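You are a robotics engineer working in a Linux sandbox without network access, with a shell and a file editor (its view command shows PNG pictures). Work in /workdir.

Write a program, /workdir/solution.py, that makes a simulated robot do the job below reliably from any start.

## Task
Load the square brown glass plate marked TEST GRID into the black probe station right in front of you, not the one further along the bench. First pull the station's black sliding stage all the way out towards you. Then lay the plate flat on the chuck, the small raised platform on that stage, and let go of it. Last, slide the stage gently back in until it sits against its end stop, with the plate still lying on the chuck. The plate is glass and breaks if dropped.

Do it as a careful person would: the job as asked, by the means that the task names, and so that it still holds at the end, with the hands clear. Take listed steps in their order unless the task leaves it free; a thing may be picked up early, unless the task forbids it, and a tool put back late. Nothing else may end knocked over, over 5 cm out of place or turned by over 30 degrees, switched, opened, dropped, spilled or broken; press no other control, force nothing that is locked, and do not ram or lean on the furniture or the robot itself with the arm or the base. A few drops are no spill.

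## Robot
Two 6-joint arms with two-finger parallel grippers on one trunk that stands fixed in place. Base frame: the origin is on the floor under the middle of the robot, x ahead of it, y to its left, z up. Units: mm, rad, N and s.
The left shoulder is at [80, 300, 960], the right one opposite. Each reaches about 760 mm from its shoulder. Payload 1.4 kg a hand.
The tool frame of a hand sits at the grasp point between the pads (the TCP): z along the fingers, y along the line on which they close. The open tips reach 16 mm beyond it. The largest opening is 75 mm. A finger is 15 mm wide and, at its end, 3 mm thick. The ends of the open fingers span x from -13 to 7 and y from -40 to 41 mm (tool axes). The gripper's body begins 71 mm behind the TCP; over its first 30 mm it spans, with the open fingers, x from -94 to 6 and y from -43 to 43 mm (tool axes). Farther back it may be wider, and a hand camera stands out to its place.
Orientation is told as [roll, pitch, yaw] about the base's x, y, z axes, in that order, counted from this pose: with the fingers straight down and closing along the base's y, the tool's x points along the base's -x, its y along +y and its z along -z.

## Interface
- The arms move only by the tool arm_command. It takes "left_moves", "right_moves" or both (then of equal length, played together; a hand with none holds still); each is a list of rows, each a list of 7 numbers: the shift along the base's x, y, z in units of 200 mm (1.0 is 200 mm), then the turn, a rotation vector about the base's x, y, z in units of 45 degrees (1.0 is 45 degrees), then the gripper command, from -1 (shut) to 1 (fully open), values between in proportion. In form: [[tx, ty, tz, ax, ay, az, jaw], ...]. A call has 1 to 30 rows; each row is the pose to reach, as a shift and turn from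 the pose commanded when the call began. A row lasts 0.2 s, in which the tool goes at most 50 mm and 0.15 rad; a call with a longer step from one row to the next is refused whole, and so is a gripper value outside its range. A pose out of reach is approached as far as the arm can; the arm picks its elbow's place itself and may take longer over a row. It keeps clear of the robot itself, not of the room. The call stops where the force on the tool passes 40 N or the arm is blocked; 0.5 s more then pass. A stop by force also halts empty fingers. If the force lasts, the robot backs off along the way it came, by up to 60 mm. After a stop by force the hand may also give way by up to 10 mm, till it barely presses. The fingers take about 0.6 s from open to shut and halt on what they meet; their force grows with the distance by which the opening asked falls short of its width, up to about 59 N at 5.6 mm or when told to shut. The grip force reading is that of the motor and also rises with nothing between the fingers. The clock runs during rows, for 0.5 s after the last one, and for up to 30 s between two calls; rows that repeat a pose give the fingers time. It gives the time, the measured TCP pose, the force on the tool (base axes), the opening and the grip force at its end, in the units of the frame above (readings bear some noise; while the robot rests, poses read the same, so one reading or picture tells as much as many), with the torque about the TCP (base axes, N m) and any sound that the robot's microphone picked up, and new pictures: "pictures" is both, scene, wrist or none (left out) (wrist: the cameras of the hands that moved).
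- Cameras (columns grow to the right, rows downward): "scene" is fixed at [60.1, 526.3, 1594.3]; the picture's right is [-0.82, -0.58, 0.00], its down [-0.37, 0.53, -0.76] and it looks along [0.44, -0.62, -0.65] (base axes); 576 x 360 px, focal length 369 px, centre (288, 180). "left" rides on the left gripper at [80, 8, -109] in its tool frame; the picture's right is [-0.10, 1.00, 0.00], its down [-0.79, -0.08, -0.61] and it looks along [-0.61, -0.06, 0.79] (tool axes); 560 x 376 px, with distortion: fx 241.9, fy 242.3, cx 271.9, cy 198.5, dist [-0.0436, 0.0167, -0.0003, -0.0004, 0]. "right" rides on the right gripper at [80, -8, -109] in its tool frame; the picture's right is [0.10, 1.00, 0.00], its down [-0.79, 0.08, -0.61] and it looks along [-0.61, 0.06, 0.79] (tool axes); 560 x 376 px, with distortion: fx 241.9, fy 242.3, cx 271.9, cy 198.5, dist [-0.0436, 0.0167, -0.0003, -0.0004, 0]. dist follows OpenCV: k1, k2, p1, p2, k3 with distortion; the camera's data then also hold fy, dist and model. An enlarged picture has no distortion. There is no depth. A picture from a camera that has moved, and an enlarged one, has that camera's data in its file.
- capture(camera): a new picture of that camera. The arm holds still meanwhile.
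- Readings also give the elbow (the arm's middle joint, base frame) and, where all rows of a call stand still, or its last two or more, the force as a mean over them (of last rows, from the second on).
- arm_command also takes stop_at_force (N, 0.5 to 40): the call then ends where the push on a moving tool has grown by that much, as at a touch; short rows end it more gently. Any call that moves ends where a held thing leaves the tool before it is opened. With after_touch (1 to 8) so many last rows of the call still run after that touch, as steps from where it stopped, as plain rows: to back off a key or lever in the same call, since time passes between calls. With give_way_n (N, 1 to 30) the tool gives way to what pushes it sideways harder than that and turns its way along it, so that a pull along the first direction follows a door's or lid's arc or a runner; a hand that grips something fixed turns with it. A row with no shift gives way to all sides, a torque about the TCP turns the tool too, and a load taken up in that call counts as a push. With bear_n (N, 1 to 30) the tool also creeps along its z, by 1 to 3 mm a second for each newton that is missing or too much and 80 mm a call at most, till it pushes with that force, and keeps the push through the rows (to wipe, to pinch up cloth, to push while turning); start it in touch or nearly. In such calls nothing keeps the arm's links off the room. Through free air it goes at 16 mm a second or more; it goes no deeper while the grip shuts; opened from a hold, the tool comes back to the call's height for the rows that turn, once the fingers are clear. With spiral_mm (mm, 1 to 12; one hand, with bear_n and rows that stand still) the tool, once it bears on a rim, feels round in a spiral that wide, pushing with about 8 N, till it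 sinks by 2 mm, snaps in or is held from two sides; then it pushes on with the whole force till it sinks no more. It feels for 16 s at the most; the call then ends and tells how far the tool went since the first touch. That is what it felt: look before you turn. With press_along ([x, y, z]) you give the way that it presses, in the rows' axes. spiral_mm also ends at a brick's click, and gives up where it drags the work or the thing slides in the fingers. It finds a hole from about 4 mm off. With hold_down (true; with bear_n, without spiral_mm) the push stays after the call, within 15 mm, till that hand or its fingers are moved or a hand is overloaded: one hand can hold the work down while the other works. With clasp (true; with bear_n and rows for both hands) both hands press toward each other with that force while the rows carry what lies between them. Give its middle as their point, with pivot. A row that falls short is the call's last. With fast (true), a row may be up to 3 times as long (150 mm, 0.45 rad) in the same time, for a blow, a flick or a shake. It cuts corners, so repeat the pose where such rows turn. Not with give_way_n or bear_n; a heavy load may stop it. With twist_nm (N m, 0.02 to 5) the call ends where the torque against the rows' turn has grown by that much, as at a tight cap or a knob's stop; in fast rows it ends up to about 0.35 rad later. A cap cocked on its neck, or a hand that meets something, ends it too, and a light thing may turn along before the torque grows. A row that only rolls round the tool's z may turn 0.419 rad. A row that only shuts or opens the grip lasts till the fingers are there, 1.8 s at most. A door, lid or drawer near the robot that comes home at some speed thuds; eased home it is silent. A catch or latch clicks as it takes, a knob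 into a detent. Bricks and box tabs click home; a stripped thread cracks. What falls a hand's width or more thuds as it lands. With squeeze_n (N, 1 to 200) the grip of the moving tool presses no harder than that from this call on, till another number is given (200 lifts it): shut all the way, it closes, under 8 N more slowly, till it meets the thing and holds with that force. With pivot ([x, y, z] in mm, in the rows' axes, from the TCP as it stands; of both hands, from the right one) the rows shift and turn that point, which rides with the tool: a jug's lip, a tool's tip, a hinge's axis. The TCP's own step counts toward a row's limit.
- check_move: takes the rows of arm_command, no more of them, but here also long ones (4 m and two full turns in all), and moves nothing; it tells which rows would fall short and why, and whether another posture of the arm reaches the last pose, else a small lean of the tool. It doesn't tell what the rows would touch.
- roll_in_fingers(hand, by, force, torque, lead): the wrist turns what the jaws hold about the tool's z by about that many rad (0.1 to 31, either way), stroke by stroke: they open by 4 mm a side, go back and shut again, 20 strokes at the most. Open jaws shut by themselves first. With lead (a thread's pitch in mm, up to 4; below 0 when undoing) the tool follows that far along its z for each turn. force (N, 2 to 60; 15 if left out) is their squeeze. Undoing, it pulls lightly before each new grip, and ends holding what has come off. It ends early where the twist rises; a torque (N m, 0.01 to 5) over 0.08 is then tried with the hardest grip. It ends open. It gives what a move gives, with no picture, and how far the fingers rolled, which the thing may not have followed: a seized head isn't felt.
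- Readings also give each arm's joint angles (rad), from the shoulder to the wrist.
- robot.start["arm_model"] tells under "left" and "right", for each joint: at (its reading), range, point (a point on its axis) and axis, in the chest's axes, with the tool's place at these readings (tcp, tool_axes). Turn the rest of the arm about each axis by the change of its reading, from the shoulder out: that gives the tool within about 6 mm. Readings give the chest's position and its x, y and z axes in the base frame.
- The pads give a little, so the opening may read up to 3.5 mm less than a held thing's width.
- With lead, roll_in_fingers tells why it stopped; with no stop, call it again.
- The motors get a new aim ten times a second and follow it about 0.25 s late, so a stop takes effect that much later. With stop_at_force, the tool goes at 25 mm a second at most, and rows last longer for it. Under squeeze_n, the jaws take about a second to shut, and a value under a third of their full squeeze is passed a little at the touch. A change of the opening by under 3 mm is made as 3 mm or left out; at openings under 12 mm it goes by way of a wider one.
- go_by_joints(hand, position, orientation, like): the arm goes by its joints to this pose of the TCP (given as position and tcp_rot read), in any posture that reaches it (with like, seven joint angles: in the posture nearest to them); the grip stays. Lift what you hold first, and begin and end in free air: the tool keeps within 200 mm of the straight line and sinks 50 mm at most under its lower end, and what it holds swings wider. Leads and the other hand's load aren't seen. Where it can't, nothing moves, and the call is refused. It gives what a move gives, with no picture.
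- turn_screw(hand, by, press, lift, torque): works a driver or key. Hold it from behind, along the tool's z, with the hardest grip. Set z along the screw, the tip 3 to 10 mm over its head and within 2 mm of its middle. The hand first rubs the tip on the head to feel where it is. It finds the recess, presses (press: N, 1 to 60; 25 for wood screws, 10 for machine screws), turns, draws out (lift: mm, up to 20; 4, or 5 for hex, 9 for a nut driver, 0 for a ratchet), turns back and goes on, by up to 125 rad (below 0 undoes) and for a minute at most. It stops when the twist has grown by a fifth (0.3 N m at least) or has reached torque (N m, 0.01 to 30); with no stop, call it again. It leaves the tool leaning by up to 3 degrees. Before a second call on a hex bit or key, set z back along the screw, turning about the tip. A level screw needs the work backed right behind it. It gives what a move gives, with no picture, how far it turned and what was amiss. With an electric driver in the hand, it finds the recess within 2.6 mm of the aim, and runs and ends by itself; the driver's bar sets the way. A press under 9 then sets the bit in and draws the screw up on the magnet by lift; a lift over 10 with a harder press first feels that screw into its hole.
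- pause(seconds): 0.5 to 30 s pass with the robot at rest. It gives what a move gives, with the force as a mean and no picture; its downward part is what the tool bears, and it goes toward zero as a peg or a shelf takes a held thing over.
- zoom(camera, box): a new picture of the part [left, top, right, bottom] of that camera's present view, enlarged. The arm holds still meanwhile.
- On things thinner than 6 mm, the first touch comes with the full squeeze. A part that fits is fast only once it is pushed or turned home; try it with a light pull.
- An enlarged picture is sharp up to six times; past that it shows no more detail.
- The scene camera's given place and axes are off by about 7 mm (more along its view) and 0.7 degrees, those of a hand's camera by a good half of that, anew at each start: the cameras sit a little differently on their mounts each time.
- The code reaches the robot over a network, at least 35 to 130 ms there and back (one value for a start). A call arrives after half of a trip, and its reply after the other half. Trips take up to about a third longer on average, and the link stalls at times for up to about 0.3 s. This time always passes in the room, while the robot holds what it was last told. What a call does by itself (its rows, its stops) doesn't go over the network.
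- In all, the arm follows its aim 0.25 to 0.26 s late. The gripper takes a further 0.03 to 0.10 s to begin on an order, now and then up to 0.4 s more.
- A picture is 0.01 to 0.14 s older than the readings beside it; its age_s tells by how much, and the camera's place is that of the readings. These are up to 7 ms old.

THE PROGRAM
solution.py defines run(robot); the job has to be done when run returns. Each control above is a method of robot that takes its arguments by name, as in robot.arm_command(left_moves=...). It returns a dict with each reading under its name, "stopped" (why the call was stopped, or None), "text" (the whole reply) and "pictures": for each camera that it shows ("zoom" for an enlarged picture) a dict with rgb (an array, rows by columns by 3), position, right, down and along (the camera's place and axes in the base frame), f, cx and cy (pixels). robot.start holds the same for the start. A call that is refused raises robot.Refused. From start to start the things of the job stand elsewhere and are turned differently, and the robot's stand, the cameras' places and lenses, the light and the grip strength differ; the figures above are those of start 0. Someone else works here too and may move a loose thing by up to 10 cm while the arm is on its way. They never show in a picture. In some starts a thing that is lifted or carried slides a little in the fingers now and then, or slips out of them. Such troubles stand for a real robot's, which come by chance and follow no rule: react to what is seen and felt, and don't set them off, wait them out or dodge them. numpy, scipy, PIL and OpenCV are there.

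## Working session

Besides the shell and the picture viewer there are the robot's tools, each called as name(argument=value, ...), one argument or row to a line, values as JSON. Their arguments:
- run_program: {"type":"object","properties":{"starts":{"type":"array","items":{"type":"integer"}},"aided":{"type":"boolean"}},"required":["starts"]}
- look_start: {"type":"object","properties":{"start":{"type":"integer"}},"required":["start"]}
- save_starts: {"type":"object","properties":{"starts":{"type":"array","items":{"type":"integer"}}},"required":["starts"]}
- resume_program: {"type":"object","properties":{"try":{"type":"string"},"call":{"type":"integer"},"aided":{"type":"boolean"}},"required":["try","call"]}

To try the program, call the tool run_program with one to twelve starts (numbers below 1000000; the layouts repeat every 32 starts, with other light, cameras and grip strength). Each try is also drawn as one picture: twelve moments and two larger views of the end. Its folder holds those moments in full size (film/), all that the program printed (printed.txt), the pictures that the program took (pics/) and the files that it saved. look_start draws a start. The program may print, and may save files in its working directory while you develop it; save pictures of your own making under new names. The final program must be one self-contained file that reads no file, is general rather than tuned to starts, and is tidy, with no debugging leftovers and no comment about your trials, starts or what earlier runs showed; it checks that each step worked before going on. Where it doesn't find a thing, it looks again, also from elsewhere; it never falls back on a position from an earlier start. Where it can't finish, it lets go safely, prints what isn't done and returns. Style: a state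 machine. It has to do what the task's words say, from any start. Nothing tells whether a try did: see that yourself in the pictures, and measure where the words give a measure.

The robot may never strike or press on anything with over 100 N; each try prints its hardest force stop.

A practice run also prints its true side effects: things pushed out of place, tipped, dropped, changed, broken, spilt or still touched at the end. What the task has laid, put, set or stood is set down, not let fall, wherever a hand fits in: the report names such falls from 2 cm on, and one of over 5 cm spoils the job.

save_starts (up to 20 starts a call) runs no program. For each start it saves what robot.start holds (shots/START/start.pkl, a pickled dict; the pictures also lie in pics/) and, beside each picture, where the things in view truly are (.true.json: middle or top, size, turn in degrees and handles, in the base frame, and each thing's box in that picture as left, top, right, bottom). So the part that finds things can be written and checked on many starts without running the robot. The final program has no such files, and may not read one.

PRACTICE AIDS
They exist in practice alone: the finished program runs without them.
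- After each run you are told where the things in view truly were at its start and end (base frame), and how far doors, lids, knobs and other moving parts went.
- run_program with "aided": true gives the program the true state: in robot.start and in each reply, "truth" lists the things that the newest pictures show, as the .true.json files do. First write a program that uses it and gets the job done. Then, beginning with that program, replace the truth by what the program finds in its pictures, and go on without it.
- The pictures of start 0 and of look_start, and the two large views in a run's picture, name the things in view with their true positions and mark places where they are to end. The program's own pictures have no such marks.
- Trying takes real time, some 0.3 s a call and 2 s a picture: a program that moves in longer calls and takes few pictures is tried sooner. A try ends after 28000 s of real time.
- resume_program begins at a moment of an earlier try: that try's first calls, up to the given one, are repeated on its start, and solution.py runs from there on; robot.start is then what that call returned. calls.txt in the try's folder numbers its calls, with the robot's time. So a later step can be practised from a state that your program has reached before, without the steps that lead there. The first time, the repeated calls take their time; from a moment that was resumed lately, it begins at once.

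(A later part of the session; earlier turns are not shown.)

View /workdir/v/m0.png

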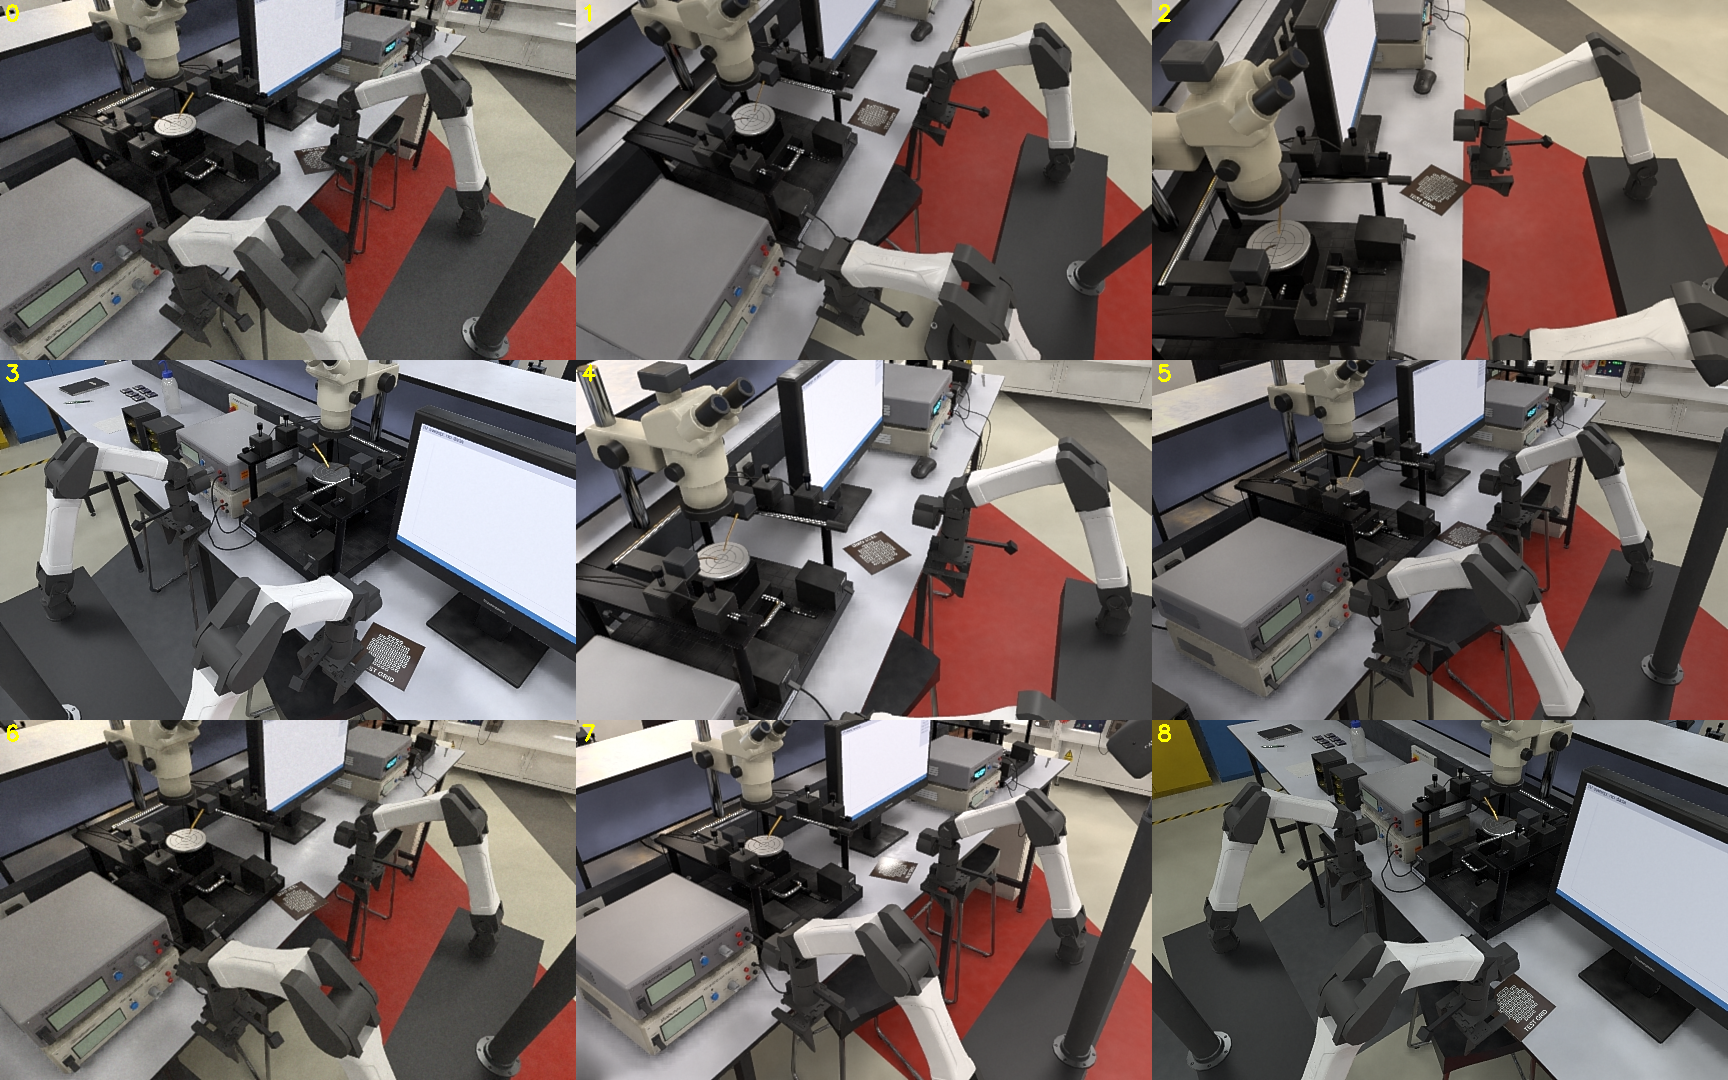

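View /workdir/v/m1.png

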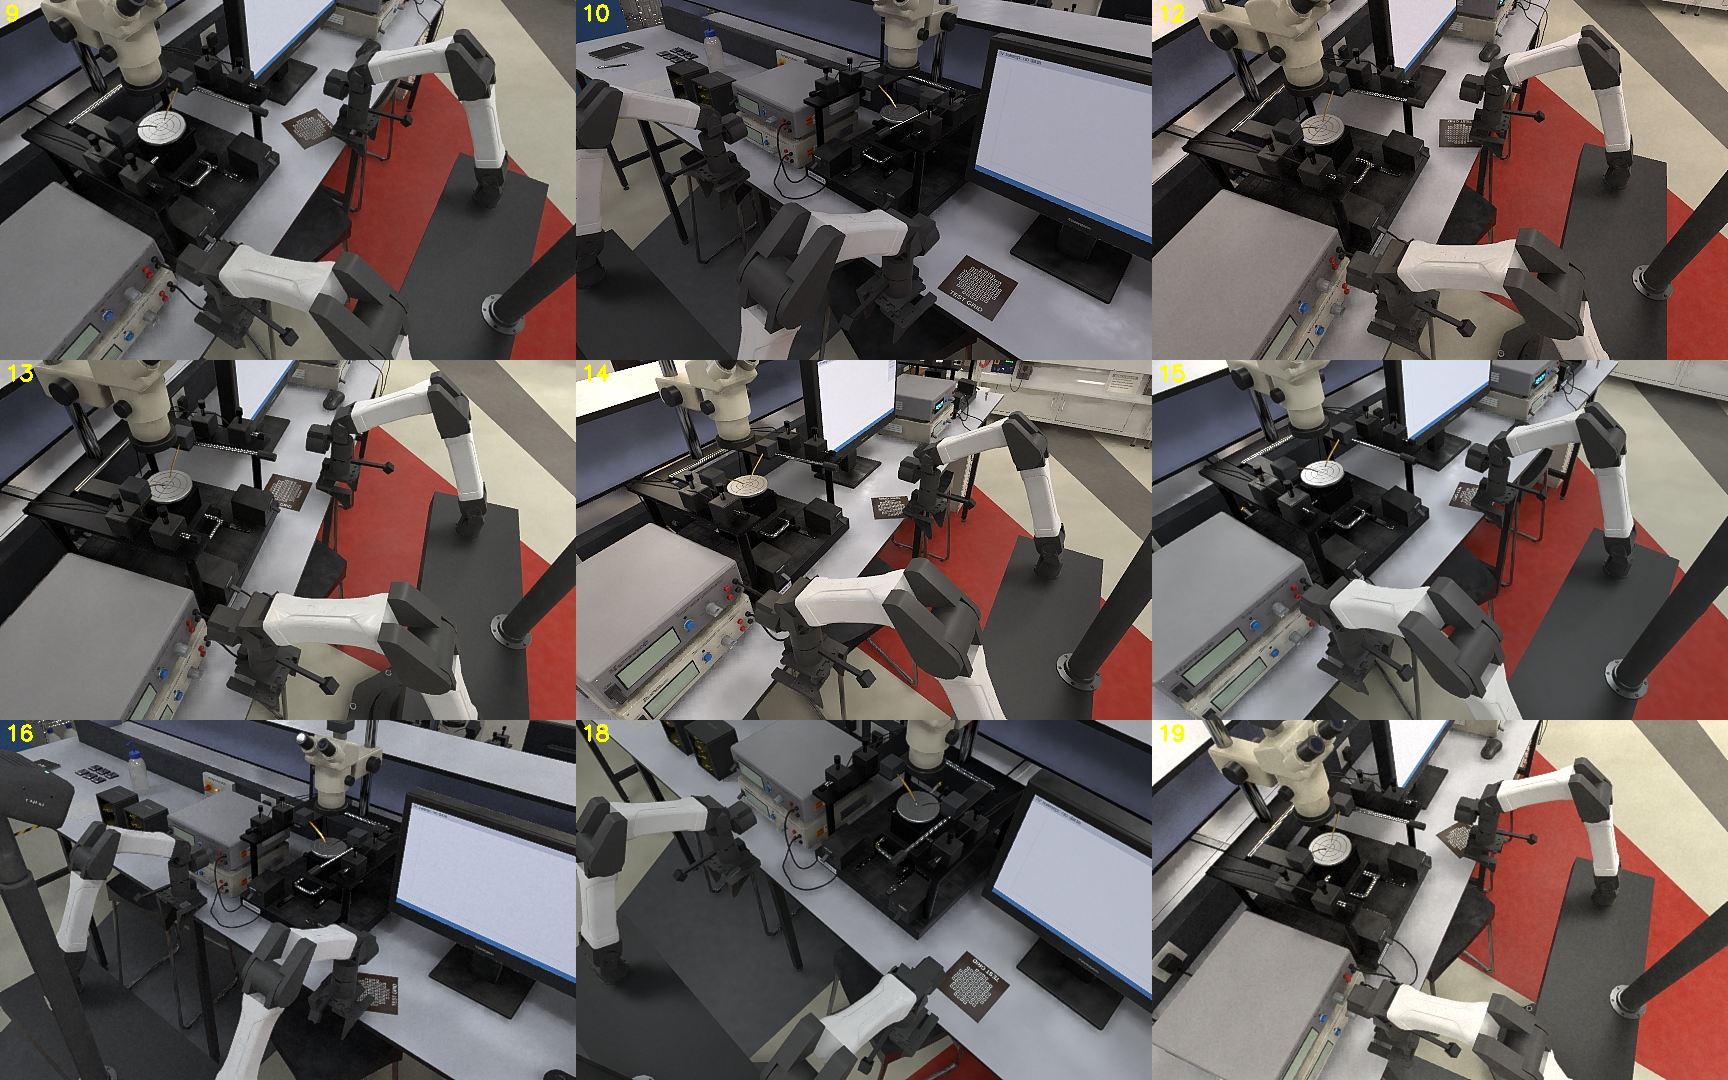

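View /workdir/v/m2.png

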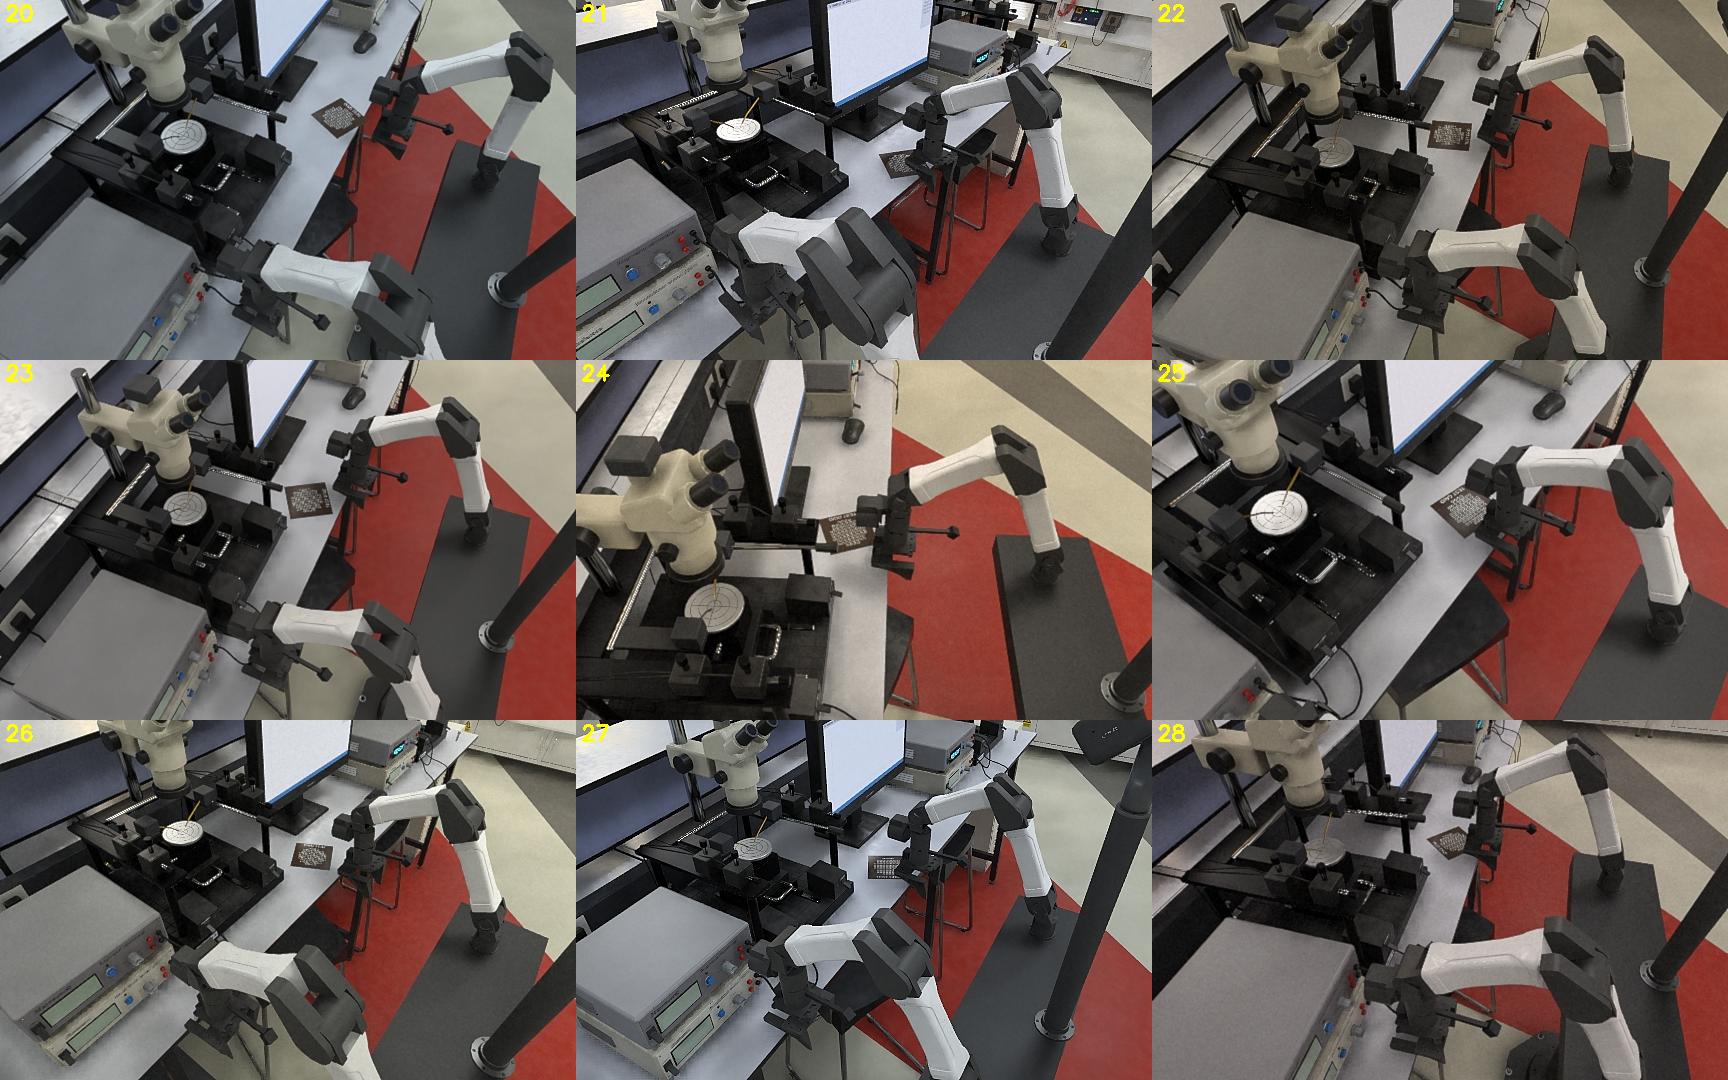

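```bash
cd /workdir; cat > kin.py <<'EOF'
import numpy as np, pickle
from scipy.spatial.transform import Rotation as Rot
from scipy.optimize import least_squares
R0=np.diag([-1.,1,-1])
def rpy2R(r): return Rot.from_euler('xyz',r).as_matrix()@R0
def R2rpy(R): return Rot.from_matrix(R@R0).as_euler('xyz')
class Arm:
    def __init__(s,m,chest=(0,0,960)):
        s.at=np.array(m['at']); s.rng=np.array(m['range']); s.pt=np.array(m['point'])+chest; s.ax=np.array(m['axis'])
        s.tcp=np.array(m['tcp'])+chest; s.R=np.array(m['tool_axes']).T
        s.idx=[0,1,3,4,5,6]
    def fk(s,q,pts=False):
        R=np.eye(3); t=np.zeros(3); P=[]
        for i in range(7):
            P.append(R@s.pt[i]+t)
            if i==2: continue
            Ri=Rot.from_rotvec(s.ax[i]/np.linalg.norm(s.ax[i])*(q[i]-s.at[i])).as_matrix()
            t=t+R@(s.pt[i]-Ri@s.pt[i]); R=R@Ri
        if pts: return R@s.tcp+t,R@s.R,np.array(P)
        return R@s.tcp+t,R@s.R
    def ik(s,p,R,q0=None):
        q0=s.at.copy() if q0 is None else np.array(q0,float)
        def f(x):
            q=np.zeros(7); q[s.idx]=x; a,B=s.fk(q)
            return np.r_[a-p,200*Rot.from_matrix(B@R.T).as_rotvec()]
        lo,hi=s.rng[s.idx].T
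        r=least_squares(f,np.clip(q0[s.idx],lo+1e-3,hi-1e-3),bounds=(lo,hi))
        q=np.zeros(7); q[s.idx]=r.x
        return q,np.linalg.norm(r.fun)
d=pickle.load(open('/workdir/shots/0/start.pkl','rb'))
ARM={h:Arm(d['arm_model'][h]) for h in('left','right')}
def frame(z,x):
    z=np.array(z,float); z/=np.linalg.norm(z); x=np.array(x,float); x-=z*(x@z); x/=np.linalg.norm(x)
    return np.c_[x,np.cross(z,x),z]
EOF
cat > t1.py <<'EOF'
from kin import *
np.set_printoptions(precision=2,suppress=True,linewidth=200)
A=ARM['right']
print(A.fk(d['right_joint angles']), rpy2R(d['right_tcp_rot']))
def show(name,h,p,R):
    best=None
    for q0 in ([0,.5,0,1.6,1,1.57,0],[0,.5,0,2.2,-1,1.57,1.5],[0,.5,0,2.2,-1,1.57,-1.5],[0,1,0,2.6,-1,1.57,0]):
        q,e=ARM[h].ik(np.array(p,float),R,q0)
        if best is None or e<best[1]-1e-3: best=(q,e)
    q,e=best
    print(name,h,p,'q',q,'err %.1f'%e,'elbow',ARM[h].fk(q,True)[2][3].round(),'wrist',ARM[h].fk(q,True)[2][4].round())
for x in(420,470):
  for y in(-150,-300,-400):
    for yaw in(-45,0,45):
      for sg in(1,-1):
        z=[np.cos(np.radians(yaw)),np.sin(np.radians(yaw)),0]
        show(f'grasp yaw{yaw} sg{sg}','right',[x,y,901],frame(z,sg*np.cross([0,0,1],z)))
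for x in(500,550):
  for y in(-10,90):
    for yaw in(0,20,45):
      for sg in(1,-1):
        z=[np.cos(np.radians(yaw)),np.sin(np.radians(yaw)),0]
        show(f'place yaw{yaw} sg{sg}','right',[x,y,1106],frame(z,sg*np.cross([0,0,1],z)))
EOF
python3 t1.py
```

```text
(array([ 397.85, -297.35,  884.54]), array([[-1.  , -0.01,  0.  ],
       [-0.01,  1.  ,  0.01],
       [-0.  ,  0.01, -1.  ]])) [[-1.   -0.01  0.  ]
 [-0.01  1.    0.01]
 [-0.    0.01 -1.  ]]
grasp yaw-45 sg1 right [420, -150, 901] q [ 0.81  0.59  0.    2.49 -1.02  3.11  2.06] err 13.8 elbow [ 175. -179. 1179.] wrist [ 226. -124.  938.]
grasp yaw-45 sg-1 right [420, -150, 901] q [0.83 1.02 0.   1.38 1.54 3.11 0.8 ] err 6.2 elbow [ 226. -119. 1097.] wrist [368.  35. 957.]
grasp yaw0 sg1 right [420, -150, 901] q [ 0.52  0.42  0.    2.85 -1.54  2.1   1.64] err 32.1 elbow [ 171. -237. 1201.] wrist [ 196. -223.  950.]
grasp yaw0 sg-1 right [420, -150, 901] q [ 0.79  0.6   0.    2.63 -1.54  2.38 -1.48] err 18.1 elbow [ 178. -180. 1178.] wrist [ 206. -152.  929.]
grasp yaw45 sg1 right [420, -150, 901] q [-0.    0.6   0.    2.63 -1.54  0.77  1.48] err 18.4 elbow [ 228. -301. 1178.] wrist [ 267. -301.  929.]
grasp yaw45 sg-1 right [420, -150, 901] q [ 0.28  0.42  0.    2.85 -1.54  1.05 -1.64] err 32.1 elbow [ 183. -265. 1201.] wrist [ 210. -257.  950.]
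grasp yaw-45 sg1 right [420, -300, 901] q [ 0.41  0.53  0.    2.81 -1.54  2.79  1.79] err 18.1 elbow [ 201. -239. 1188.] wrist [ 209. -235.  936.]
grasp yaw-45 sg-1 right [420, -300, 901] q [ 0.5   0.71  0.    2.48 -1.54  2.86 -1.49] err 5.1 elbow [ 229. -208. 1160.] wrist [ 270. -186.  912.]
grasp yaw0 sg1 right [420, -300, 901] q [-0.24  0.34  0.    2.93 -1.54  1.32  1.51] err 37.6 elbow [ 165. -326. 1209.] wrist [ 192. -332.  958.]
grasp yaw0 sg-1 right [420, -300, 901] q [ 0.24  0.34  0.    2.93 -1.54  1.82 -1.51] err 37.5 elbow [ 165. -275. 1209.] wrist [ 192. -268.  958.]
grasp yaw45 sg1 right [420, -300, 901] q [-0.5   0.71  0.    2.48 -1.54  0.28  1.49] err 5.1 elbow [ 229. -392. 1160.] wrist [ 270. -414.  912.]
grasp yaw45 sg-1 right [420, -300, 901] q [-0.41  0.53  0.    2.81 -1.54  0.36 -1.79] err 18.1 elbow [ 200. -361. 1188.] wrist [ 209. -365.  936.]
grasp yaw-45 sg1 right [420, -400, 901] q [-0.04  0.42  0.    2.88 -1.54  2.34  1.69] err 31.1 elbow [ 187. -305. 1201.] wrist [ 208. -305.  950.]
grasp yaw-45 sg-1 right [420, -400, 901] q [ 0.18  0.62  0.    2.61 -1.54  2.55 -1.46] err 15.2 elbow [ 230. -269. 1175.] wrist [ 267. -262.  926.]
grasp yaw0 sg1 right [420, -400, 901] q [-0.65  0.5   0.    2.76 -1.54  0.9   1.47] err 26.5 elbow [ 177. -389. 1192.] wrist [ 202. -408.  941.]
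grasp yaw0 sg-1 right [420, -400, 901] q [-0.29  0.35  0.    2.93 -1.54  1.27 -1.6 ] err 36.9 elbow [ 165. -331. 1208.] wrist [ 191. -339.  958.]
grasp yaw45 sg1 right [420, -400, 901] q [-0.74  0.82  0.    2.23 -1.48  0.05  1.57] err 0.0 elbow [ 218. -444. 1139.] wrist [ 279. -499.  901.]
grasp yaw45 sg-1 right [420, -400, 901] q [-0.72  0.67  0.    2.61 -1.54  0.06 -1.75] err 2.1 elbow [ 198. -422. 1167.] wrist [ 217. -439.  916.]
grasp yaw-45 sg1 right [470, -150, 901] q [ 0.74  0.8   0.    2.3  -1.53  3.09  1.57] err 0.0 elbow [ 216. -159. 1144.] wrist [ 266. -113.  901.]
grasp yaw-45 sg-1 right [470, -150, 901] q [ 0.75  0.94  0.    1.88 -1.25  3.1  -1.57] err 0.0 elbow [ 232. -142. 1115.] wrist [329. -51. 901.]
grasp yaw0 sg1 right [470, -150, 901] q [ 0.42  0.55  0.    2.67 -1.54  1.99  1.61] err 23.4 elbow [ 205. -236. 1185.] wrist [ 242. -220.  936.]
grasp yaw0 sg-1 right [470, -150, 901] q [ 0.68  0.69  0.    2.48 -1.54  2.26 -1.53] err 10.6 elbow [ 207. -182. 1163.] wrist [ 249. -149.  917.]
grasp yaw45 sg1 right [470, -150, 901] q [ 0.    0.73  0.    2.43 -1.54  0.78  1.54] err 7.2 elbow [ 255. -300. 1157.] wrist [ 313. -300.  912.]
grasp yaw45 sg-1 right [470, -150, 901] q [ 0.23  0.57  0.    2.66 -1.54  1.01 -1.62] err 21.7 elbow [ 217. -263. 1183.] wrist [ 256. -254.  934.]
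grasp yaw-45 sg1 right [470, -300, 901] q [ 0.33  0.62  0.    2.63 -1.54  2.7   1.7 ] err 13.3 elbow [ 224. -244. 1175.] wrist [ 255. -233.  925.]
grasp yaw-45 sg-1 right [470, -300, 901] q [ 0.43  0.81  0.    2.29 -1.52  2.79 -1.57] err 0.0 elbow [ 251. -212. 1143.] wrist [ 316. -182.  901.]
grasp yaw0 sg1 right [470, -300, 901] q [-0.19  0.5   0.    2.74 -1.54  1.37  1.53] err 28.3 elbow [ 203. -327. 1192.] wrist [ 240. -334.  943.]
grasp yaw0 sg-1 right [470, -300, 901] q [ 0.19  0.5   0.    2.74 -1.54  1.77 -1.53] err 28.2 elbow [ 203. -273. 1192.] wrist [ 240. -266.  943.]
grasp yaw45 sg1 right [470, -300, 901] q [-0.43  0.81  0.    2.29 -1.52  0.35  1.57] err 0.0 elbow [ 251. -388. 1143.] wrist [ 316. -418.  901.]
grasp yaw45 sg-1 right [470, -300, 901] q [-0.33  0.62  0.    2.63 -1.54  0.45 -1.7 ] err 13.3 elbow [ 224. -356. 1175.] wrist [ 255. -366.  925.]
grasp yaw-45 sg1 right [470, -400, 901] q [-0.04  0.56  0.    2.68 -1.54  2.33  1.65] err 21.6 elbow [ 219. -306. 1184.] wrist [ 255. -308.  934.]
grasp yaw-45 sg-1 right [470, -400, 901] q [ 0.15  0.74  0.    2.41 -1.54  2.51 -1.53] err 5.5 elbow [ 255. -270. 1155.] wrist [ 313. -262.  910.]
grasp yaw0 sg1 right [470, -400, 901] q [-0.54  0.61  0.    2.59 -1.54  1.01  1.51] err 18.4 elbow [ 207. -388. 1176.] wrist [ 245. -412.  928.]
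grasp yaw0 sg-1 right [470, -400, 901] q [-0.23  0.5   0.    2.73 -1.54  1.34 -1.59] err 27.7 elbow [ 203. -333. 1192.] wrist [ 239. -342.  942.]
grasp yaw45 sg1 right [470, -400, 901] q [-0.66  0.88  0.    2.05 -1.36  0.13  1.57] err 0.0 elbow [ 238. -437. 1128.] wrist [ 325. -504.  901.]
grasp yaw45 sg-1 right [470, -400, 901] q [-0.62  0.74  0.    2.44 -1.54  0.16 -1.64] err 2.4 elbow [ 220. -415. 1156.] wrist [ 261. -444.  909.]
place yaw0 sg1 right [500, -10, 1106] q [ 0.73  0.19  0.    2.09 -0.71  2.3   1.57] err 0.0 elbow [ 111. -254. 1219.] wrist [ 279. -103. 1106.]
place yaw0 sg-1 right [500, -10, 1106] q [ 0.88  0.41  0.    1.79 -0.63  2.46 -1.57] err 0.0 elbow [ 139. -203. 1202.] wrist [ 287.  -23. 1106.]
place yaw20 sg1 right [500, -10, 1106] q [ 0.57  0.14  0.    2.15 -0.72  1.79  1.57] err 0.0 elbow [ 108. -269. 1221.] wrist [ 297. -148. 1106.]
place yaw20 sg-1 right [500, -10, 1106] q [ 0.8   0.24  0.    2.02 -0.69  2.02 -1.57] err 0.0 elbow [ 118. -240. 1216.] wrist [ 277.  -78. 1106.]
place yaw45 sg1 right [500, -10, 1106] q [ 0.38  0.23  0.    2.04 -0.7   1.17  1.57] err 0.0 elbow [ 135. -270. 1217.] wrist [ 345. -186. 1106.]
place yaw45 sg-1 right [500, -10, 1106] q [ 0.61  0.14  0.    2.15 -0.71  1.4  -1.57] err 0.0 elbow [ 107. -267. 1221.] wrist [ 291. -139. 1106.]
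place yaw0 sg1 right [500, 90, 1106] q [ 0.9   0.44  0.    1.75 -0.62  2.47  1.57] err 0.0 elbow [ 142. -196. 1199.] wrist [ 288.  -12. 1106.]
place yaw0 sg-1 right [500, 90, 1106] q [ 1.01  0.71  0.    1.31 -0.45  2.58 -1.57] err 0.0 elbow [ 163. -137. 1160.] wrist [ 294.   72. 1106.]
place yaw20 sg1 right [500, 90, 1106] q [ 0.77  0.36  0.    1.87 -0.65  2.    1.57] err 0.0 elbow [ 141. -221. 1207.] wrist [ 306.  -60. 1106.]
place yaw20 sg-1 right [500, 90, 1106] q [ 0.95  0.51  0.    1.64 -0.58  2.17 -1.57] err 0.0 elbow [ 147. -179. 1190.] wrist [ 286.   15. 1106.]
place yaw45 sg1 right [500, 90, 1106] q [ 0.6   0.4   0.    1.81 -0.64  1.38  1.57] err 0.0 elbow [ 160. -231. 1204.] wrist [ 352. -100. 1106.]
place yaw45 sg-1 right [500, 90, 1106] q [ 0.81  0.37  0.    1.85 -0.65  1.59 -1.57] err 0.0 elbow [ 140. -217. 1206.] wrist [ 300.  -50. 1106.]
place yaw0 sg1 right [550, -10, 1106] q [ 0.65  0.32  0.    1.92 -0.67  2.22  1.57] err 0.0 elbow [ 142. -238. 1211.] wrist [ 325.  -99. 1106.]
place yaw0 sg-1 right [550, -10, 1106] q [ 0.8   0.53  0.    1.62 -0.57  2.37 -1.57] err 0.0 elbow [ 166. -190. 1188.] wrist [ 332.  -19. 1106.]
place yaw20 sg1 right [550, -10, 1106] q [ 0.5   0.29  0.    1.96 -0.68  1.72  1.57] err 0.0 elbow [ 144. -254. 1213.] wrist [ 344. -144. 1106.]
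place yaw20 sg-1 right [550, -10, 1106] q [ 0.71  0.37  0.    1.85 -0.65  1.93 -1.57] err 0.0 elbow [ 147. -225. 1206.] wrist [ 323.  -74. 1106.]
place yaw45 sg1 right [550, -10, 1106] q [ 0.34  0.39  0.    1.82 -0.64  1.12  1.57] err 0.0 elbow [ 174. -260. 1204.] wrist [ 394. -183. 1106.]
place yaw45 sg-1 right [550, -10, 1106] q [ 0.54  0.29  0.    1.96 -0.68  1.32 -1.57] err 0.0 elbow [ 142. -251. 1213.] wrist [ 338. -134. 1106.]
place yaw0 sg1 right [550, 90, 1106] q [ 0.82  0.56  0.    1.57 -0.55  2.39  1.57] err 0.0 elbow [ 169. -183. 1184.] wrist [ 333.   -8. 1106.]
place yaw0 sg-1 right [550, 90, 1106] q [ 0.93  0.84  0.    1.09 -0.36  2.5  -1.57] err 0.0 elbow [ 190. -126. 1136.] wrist [ 339.   75. 1106.]
place yaw20 sg1 right [550, 90, 1106] q [ 0.7   0.49  0.    1.67 -0.59  1.92  1.57] err 0.0 elbow [ 171. -208. 1193.] wrist [ 352.  -56. 1106.]
place yaw20 sg-1 right [550, 90, 1106] q [ 0.87  0.63  0.    1.46 -0.51  2.09 -1.57] err 0.0 elbow [ 173. -167. 1174.] wrist [ 331.   18. 1106.]
place yaw45 sg1 right [550, 90, 1106] q [ 0.54  0.55  0.    1.59 -0.56  1.32  1.57] err 0.0 elbow [ 195. -219. 1186.] wrist [ 400.  -97. 1106.]
place yaw45 sg-1 right [550, 90, 1106] q [ 0.73  0.5   0.    1.66 -0.59  1.51 -1.57] err 0.0 elbow [ 169. -203. 1192.] wrist [ 346.  -46. 1106.]
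```

```bash
cd /workdir; cat > solution.py <<'EOF'
import numpy as np
def run(robot):
    for box in ([120,70,300,220],[280,70,440,200],[130,200,290,340],[100,0,300,130]):
        r=robot.zoom(camera='scene',box=box)
        print(r['text']); print({k:{a:(b.shape if a=='rgb' else b) for a,b in p.items()} for k,p in r['pictures'].items()})
    print([a for a in dir(robot) if not a.startswith('_')])
    r=robot.check_move(right_moves=[[0,0,1,0,0,0,1],[0,0,1,0,-2,0,1]])
    print(r)
    print(robot.start.get('truth'))
EOF
```

```text
(no output)
```

run_program(
  starts=[0],
  aided=true,
)

```text
start 0: the program ran to its end; ended at 1 s after 5 calls; force stops 0; side effects: none; picture: runs/004_start0/film.png
truly, at the start (base frame, mm): probe station 2 stage middle [759.0, 40.0, 1009.0], slid to 0.0 (shut 0.0, open 190.0); photomask middle [523.0, -277.0, 901.0], turned 50.0 degrees; probe station 2 chuck top [760.0, 40.0, 1105.0], turned -90.0 degrees; breakdown tester lead middle [511.0, 217.0, 918.0]; breakdown tester range knob middle [563.0, 350.0, 947.0], turned to 0.0 degrees (shut 0.0, open 180.0); breakdown tester run button middle [570.0, 398.0, 952.0], slid to -0.0 (shut 0.0, open 4.0); ohmmeter range knob middle [568.0, 350.0, 1047.0], turned to 0.0 degrees (shut 0.0, open 180.0); ohmmeter run button middle [575.0, 398.0, 1052.0], slid to -0.0 (shut 0.0, open 4.0); probe station 2 ring light switch middle [557.0, -87.0, 977.0], turned to -0.0 degrees (shut 0.0, open 50.0); ohmmeter power switch middle [567.0, 542.0, 1044.0], turned to -0.0 degrees (shut 0.0, open 50.0); breakdown tester middle [710.0, 410.0, 950.0], turned -90.0 degrees; ohmmeter middle [715.0, 410.0, 1050.0], turned -90.0 degrees; lab stool middle [570.0, -130.0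, 333.0], turned -110.0 degrees
truly, at the end (base frame, mm): probe station 2 stage middle [759.0, 40.0, 1009.0], slid to 0.0 (shut 0.0, open 190.0); photomask middle [523.0, -277.0, 901.0], turned 50.0 degrees; probe station 2 chuck top [760.0, 40.0, 1105.0], turned -90.0 degrees; breakdown tester lead middle [511.0, 217.0, 918.0]; breakdown tester range knob middle [563.0, 350.0, 947.0], turned to 0.0 degrees (shut 0.0, open 180.0); breakdown tester run button middle [570.0, 398.0, 952.0], slid to -0.0 (shut 0.0, open 4.0); ohmmeter range knob middle [568.0, 350.0, 1047.0], turned to 0.0 degrees (shut 0.0, open 180.0); ohmmeter run button middle [575.0, 398.0, 1052.0], slid to -0.0 (shut 0.0, open 4.0); probe station 2 ring light switch middle [557.0, -87.0, 977.0], turned to -0.0 degrees (shut 0.0, open 50.0); ohmmeter power switch middle [567.0, 542.0, 1044.0], turned to -0.0 degrees (shut 0.0, open 50.0); breakdown tester middle [710.0, 410.0, 950.0], turned -90.0 degrees; ohmmeter middle [715.0, 410.0, 1050.0], turned -90.0 degrees; lab stool middle [570.0, -130.0, 333.0], turned -110.0 degrees
truly, parts that move: probe station 2 stage slides from 0 (shut) to 190 (open) mm: 0 at the start, 0 to 0 on the way, 0 at the end; breakdown tester range knob turns from 0 (shut) to 180 (open) degrees: 0 at the start, 0 to 0 on the way, 0 at the end; breakdown tester run button slides from 0 (shut) to 4 (open) mm: -0 at the start, -0 to -0 on the way, -0 at the end; ohmmeter range knob turns from 0 (shut) to 180 (open) degrees: 0 at the start, 0 to 0 on the way, 0 at the end; ohmmeter run button slides from 0 (shut) to 4 (open) mm: -0 at the start, -0 to -0 on the way, -0 at the end; probe station 2 ring light switch turns from 0 (shut) to 50 (open) degrees: -0 at the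 start, -0 to -0 on the way, -0 at the end; ohmmeter power switch turns from 0 (shut) to 50 (open) degrees: -0 at the start, -0 to -0 on the way, -0 at the end
, 1100.0]}, {'name': 'lab stool', 'centre': [570.0, -130.0, 333.0], 'size': [436.0, 426.0, 666.0], 'yaw': -110.0, 'tilt': 0, 'foot_top_z': [0.0, 666.0]}], 'pictures': {}}
[{'name': 'probe station 2 stage', 'centre': [759.0, 40.0, 1009.0], 'handles': [[660.0, 50.0, 1002.0]], 'moves': 'slides', 'axis': [-1.0, 0.0, 0.0], 'now': 0.0, 'shut_open': [0.0, 190.0]}, {'name': 'photomask', 'centre': [523.0, -277.0, 901.0], 'size': [127.0, 127.0, 2.0], 'yaw': 50.0, 'tilt': 0, 'foot_top_z': [900.0, 902.0]}, {'name': 'probe station 2 chuck', 'top': [760.0, 40.0, 1105.0], 'size': [104.0, 104.0], 'yaw': -90.0}, {'name': 'breakdown tester lead', 'centre': [511.0, 217.0, 918.0], 'corners': [[567.0, 135.0, 925.0], [565.0, 282.0, 960.0], [493.0, 272.0, 906.0], [489.0, 166.0, 904.0]], 'top_z': 965.0}, {'name': 'breakdown tester range knob', 'centre': [563.0, 350.0, 947.0], 'handles': [[559.0, 350.0, 947.0]], 'moves': 'turns', 'axis': [1.0, 0.0, 0.0], 'pivot': [575.0, 350.0, 947.0], 'now': 0.0, 'shut_open': [0.0, 180.0]}, {'name': 'breakdown tester run button', 'centre': [570.0, 398.0, 952.0], 'handles': [[566.0, 398.0, 952.0]], 'moves': 'slides', 'axis': [1.0, 0.0, 0.0], 'now': -0.0, 'shut_open': [0.0, 4.0]}, {'name': 'ohmmeter range knob', 'centre': [568.0, 350.0, 1047.0], 'handles': [[564.0, 350.0, 1047.0]], 'moves': 'turns', 'axis': [1.0, 0.0, 0.0], 'pivot': [580.0, 350.0, 1047.0], 'now': 0.0, 'shut_open': [0.0, 180.0]}, {'name': 'ohmmeter run button', 'centre': [575.0, 398.0, 1052.0], 'handles': [[571.0, 398.0, 1052.0]], 'moves': 'slides', 'axis': [1.0, 0.0, 0.0], 'now': -0.0, 'shut_open': [0.0, 4.0]}, {'name': 'probe station 2 ring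 light switch', 'centre': [557.0, -87.0, 977.0], 'handles': [[552.0, -87.0, 975.0]], 'moves': 'turns', 'axis': [0.0, 1.0, 0.0], 'pivot': [570.0, -87.0, 983.0], 'now': -0.0, 'shut_open': [0.0, 50.0]}, {'name': 'ohmmeter power switch', 'centre': [567.0, 542.0, 1044.0], 'handles': [[562.0, 542.0, 1042.0]], 'moves': 'turns', 'axis': [0.0, 1.0, 0.0], 'pivot': [580.0, 542.0, 1050.0], 'now': -0.0, 'shut_open': [0.0, 50.0]}, {'name': 'breakdown tester', 'centre': [710.0, 410.0, 950.0], 'size': [300.0, 269.0, 100.0], 'yaw': -90.0, 'tilt': 0, 'foot_top_z': [900.0, 1000.0]}, {'name': 'ohmmeter', 'centre': [715.0, 410.0, 1050.0], 'size': [300.0, 269.0, 100.0], 'yaw': -90.0, 'tilt': 0, 'foot_top_z': [1000.0, 1100.0]}, {'name': 'lab stool', 'centre': [570.0, -130.0, 333.0], 'size': [436.0, 426.0, 666.0], 'yaw': -110.0, 'tilt': 0, 'foot_top_z': [0.0, 666.0]}]
```

```bash
cd /workdir; ls -R runs/004_start0 | head -60; cut -c1-900 runs/004_start0/printed.txt | head -60; cat runs/004_start0/calls.txt
```

```text
runs/004_start0:
calls.txt
film
film.png
pics
printed.txt
solution.py

runs/004_start0/film:
00_0s.png
01_0s.png
02_0s.png
03_0s.png
04_0s.png
05_0s.png
06_1s.png
07_1s.png
08_1s.png
09_1s.png
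10_1s.png
11_1s.png

runs/004_start0/pics:
000_left.json
000_left.png
000_right.json
000_right.png
000_scene.json
000_scene.png
001_zoom.json
001_zoom.png
002_zoom.json
002_zoom.png
003_zoom.json
003_zoom.png
004_zoom.json
004_zoom.png
2.40 times; it has an f, cx and cy of its own
{'zoom': {'position': array([  60.1,  526.3, 1594.3]), 'right': array([-0.8172, -0.5763,  0.    ]), 'down': array([-0.3722,  0.5278, -0.7634]), 'along': array([ 0.44  , -0.6239, -0.6459]), 'f': 884.6, 'cx': 475.2, 'cy': 264.0, 'age_s': 0.094, 'rgb': (360, 576, 3)}}
2.77 times; it has an f, cx and cy of its own
{'zoom': {'position': array([  60.1,  526.3, 1594.3]), 'right': array([-0.8172, -0.5763,  0.    ]), 'down': array([-0.3722,  0.5278, -0.7634]), 'along': array([ 0.44  , -0.6239, -0.6459]), 'f': 1020.7, 'cx': 88.6, 'cy': 304.6, 'age_s': 0.054, 'rgb': (360, 576, 3)}}
2.57 times; it has an f, cx and cy of its own
{'zoom': {'position': array([  60.1,  526.3, 1594.3]), 'right': array([-0.8172, -0.5763,  0.    ]), 'down': array([-0.3722,  0.5278, -0.7634]), 'along': array([ 0.44  , -0.6239, -0.6459]), 'f': 947.8, 'cx': 488.6, 'cy': -51.4, 'age_s': 0.068, 'rgb': (360, 576, 3)}}
2.77 times; it has an f, cx and cy of its own
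{'zoom': {'position': array([  60.1,  526.3, 1594.3]), 'right': array([-0.8172, -0.5763,  0.    ]), 'down': array([-0.3722,  0.5278, -0.7634]), 'along': array([ 0.44  , -0.6239, -0.6459]), 'f': 1020.7, 'cx': 531.7, 'cy': 498.5, 'age_s': 0.091, 'rgb': (360, 576, 3)}}
['Refused', 'start']
{'stopped': None, 'text': 'right hand would fall short: row 1, 2 (row 1: joint 4 at its end (1 is at the shoulder); short by 75.0 mm and 0.0 rad; another posture of the arm reaches the last pose)', 'right hand would fall short': 'row 1, 2 (row 1: joint 4 at its end (1 is at the shoulder); short by 75.0 mm and 0.0 rad; another posture of the arm reaches the last pose)', 'truth': [{'name': 'probe station 2 stage', 'centre': [759.0, 40.0, 1009.0], 'handles': [[660.0, 50.0, 1002.0]], 'moves': 'slides', 'axis': [-1.0, 0.0, 0.0], 'now': 0.0, 'shut_open': [0.0, 190.0]}, {'name': 'photomask', 'centre': [523.0, -277.0, 901.0], 'size': [127.0, 127.0, 2.0], 'yaw': 50.0, 'tilt': 0, 'foot_top_z': [900.0, 902.0]}, {'name': 'probe station 2 chuck', 'top': [760.0, 40.0, 1105.0], 'size': [104.0, 104.0], 'yaw': -90.0}, {'name': 'breakdown tester lead', 'centre': [511.0, 217.0, 918.0], 'corners': [[567.0, 
[{'name': 'probe station 2 stage', 'centre': [759.0, 40.0, 1009.0], 'handles': [[660.0, 50.0, 1002.0]], 'moves': 'slides', 'axis': [-1.0, 0.0, 0.0], 'now': 0.0, 'shut_open': [0.0, 190.0]}, {'name': 'photomask', 'centre': [523.0, -277.0, 901.0], 'size': [127.0, 127.0, 2.0], 'yaw': 50.0, 'tilt': 0, 'foot_top_z': [900.0, 902.0]}, {'name': 'probe station 2 chuck', 'top': [760.0, 40.0, 1105.0], 'size': [104.0, 104.0], 'yaw': -90.0}, {'name': 'breakdown tester lead', 'centre': [511.0, 217.0, 918.0], 'corners': [[567.0, 135.0, 925.0], [565.0, 282.0, 960.0], [493.0, 272.0, 906.0], [489.0, 166.0, 904.0]], 'top_z':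 965.0}, {'name': 'breakdown tester range knob', 'centre': [563.0, 350.0, 947.0], 'handles': [[559.0, 350.0, 947.0]], 'moves': 'turns', 'axis': [1.0, 0.0, 0.0], 'pivot': [575.0, 350.0, 947.0], 'now': 0.0, 'shut_open': [0.0, 180.0]}, {'name': 'breakdown tester run button', 'centre': [570.
1 0.1 s zoom
2 0.2 s zoom
3 0.3 s zoom
4 0.4 s zoom
5 0.5 s check_move
```

```bash
cd /workdir; cat > mont.py <<'EOF'
import sys,cv2,numpy as np,os
def mont(files,out,cols=2,scale=1.0,gamma=1.0):
    ims=[]
    for f in files:
        im=cv2.imread(f) if isinstance(f,str) else f.copy()
        if gamma!=1: im=(255*(im/255.)**gamma).astype(np.uint8)
        im=cv2.resize(im,None,fx=scale,fy=scale,interpolation=cv2.INTER_CUBIC if scale>1 else cv2.INTER_AREA)
        if isinstance(f,str): cv2.putText(im,'/'.join(f.split('/')[1:2]+f.split('/')[-1:])[:-4],(4,14),0,0.45,(0,255,255),1)
        ims.append(im)
    H=max(i.shape[0] for i in ims); W=max(i.shape[1] for i in ims)
    ims=[cv2.copyMakeBorder(i,0,H-i.shape[0],0,W-i.shape[1],0) for i in ims]
    while len(ims)%cols: ims.append(ims[0]*0)
    cv2.imwrite(out,np.vstack([np.hstack(ims[i:i+cols]) for i in range(0,len(ims),cols)]))
if __name__=='__main__':
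    mont(sys.argv[5:],sys.argv[1],int(sys.argv[2]),float(sys.argv[3]),float(sys.argv[4]))
EOF
python3 mont.py v/a.png 2 1.5 0.6 runs/004_start0/pics/00[1-4]_zoom.png
```

```text
(no output)
```

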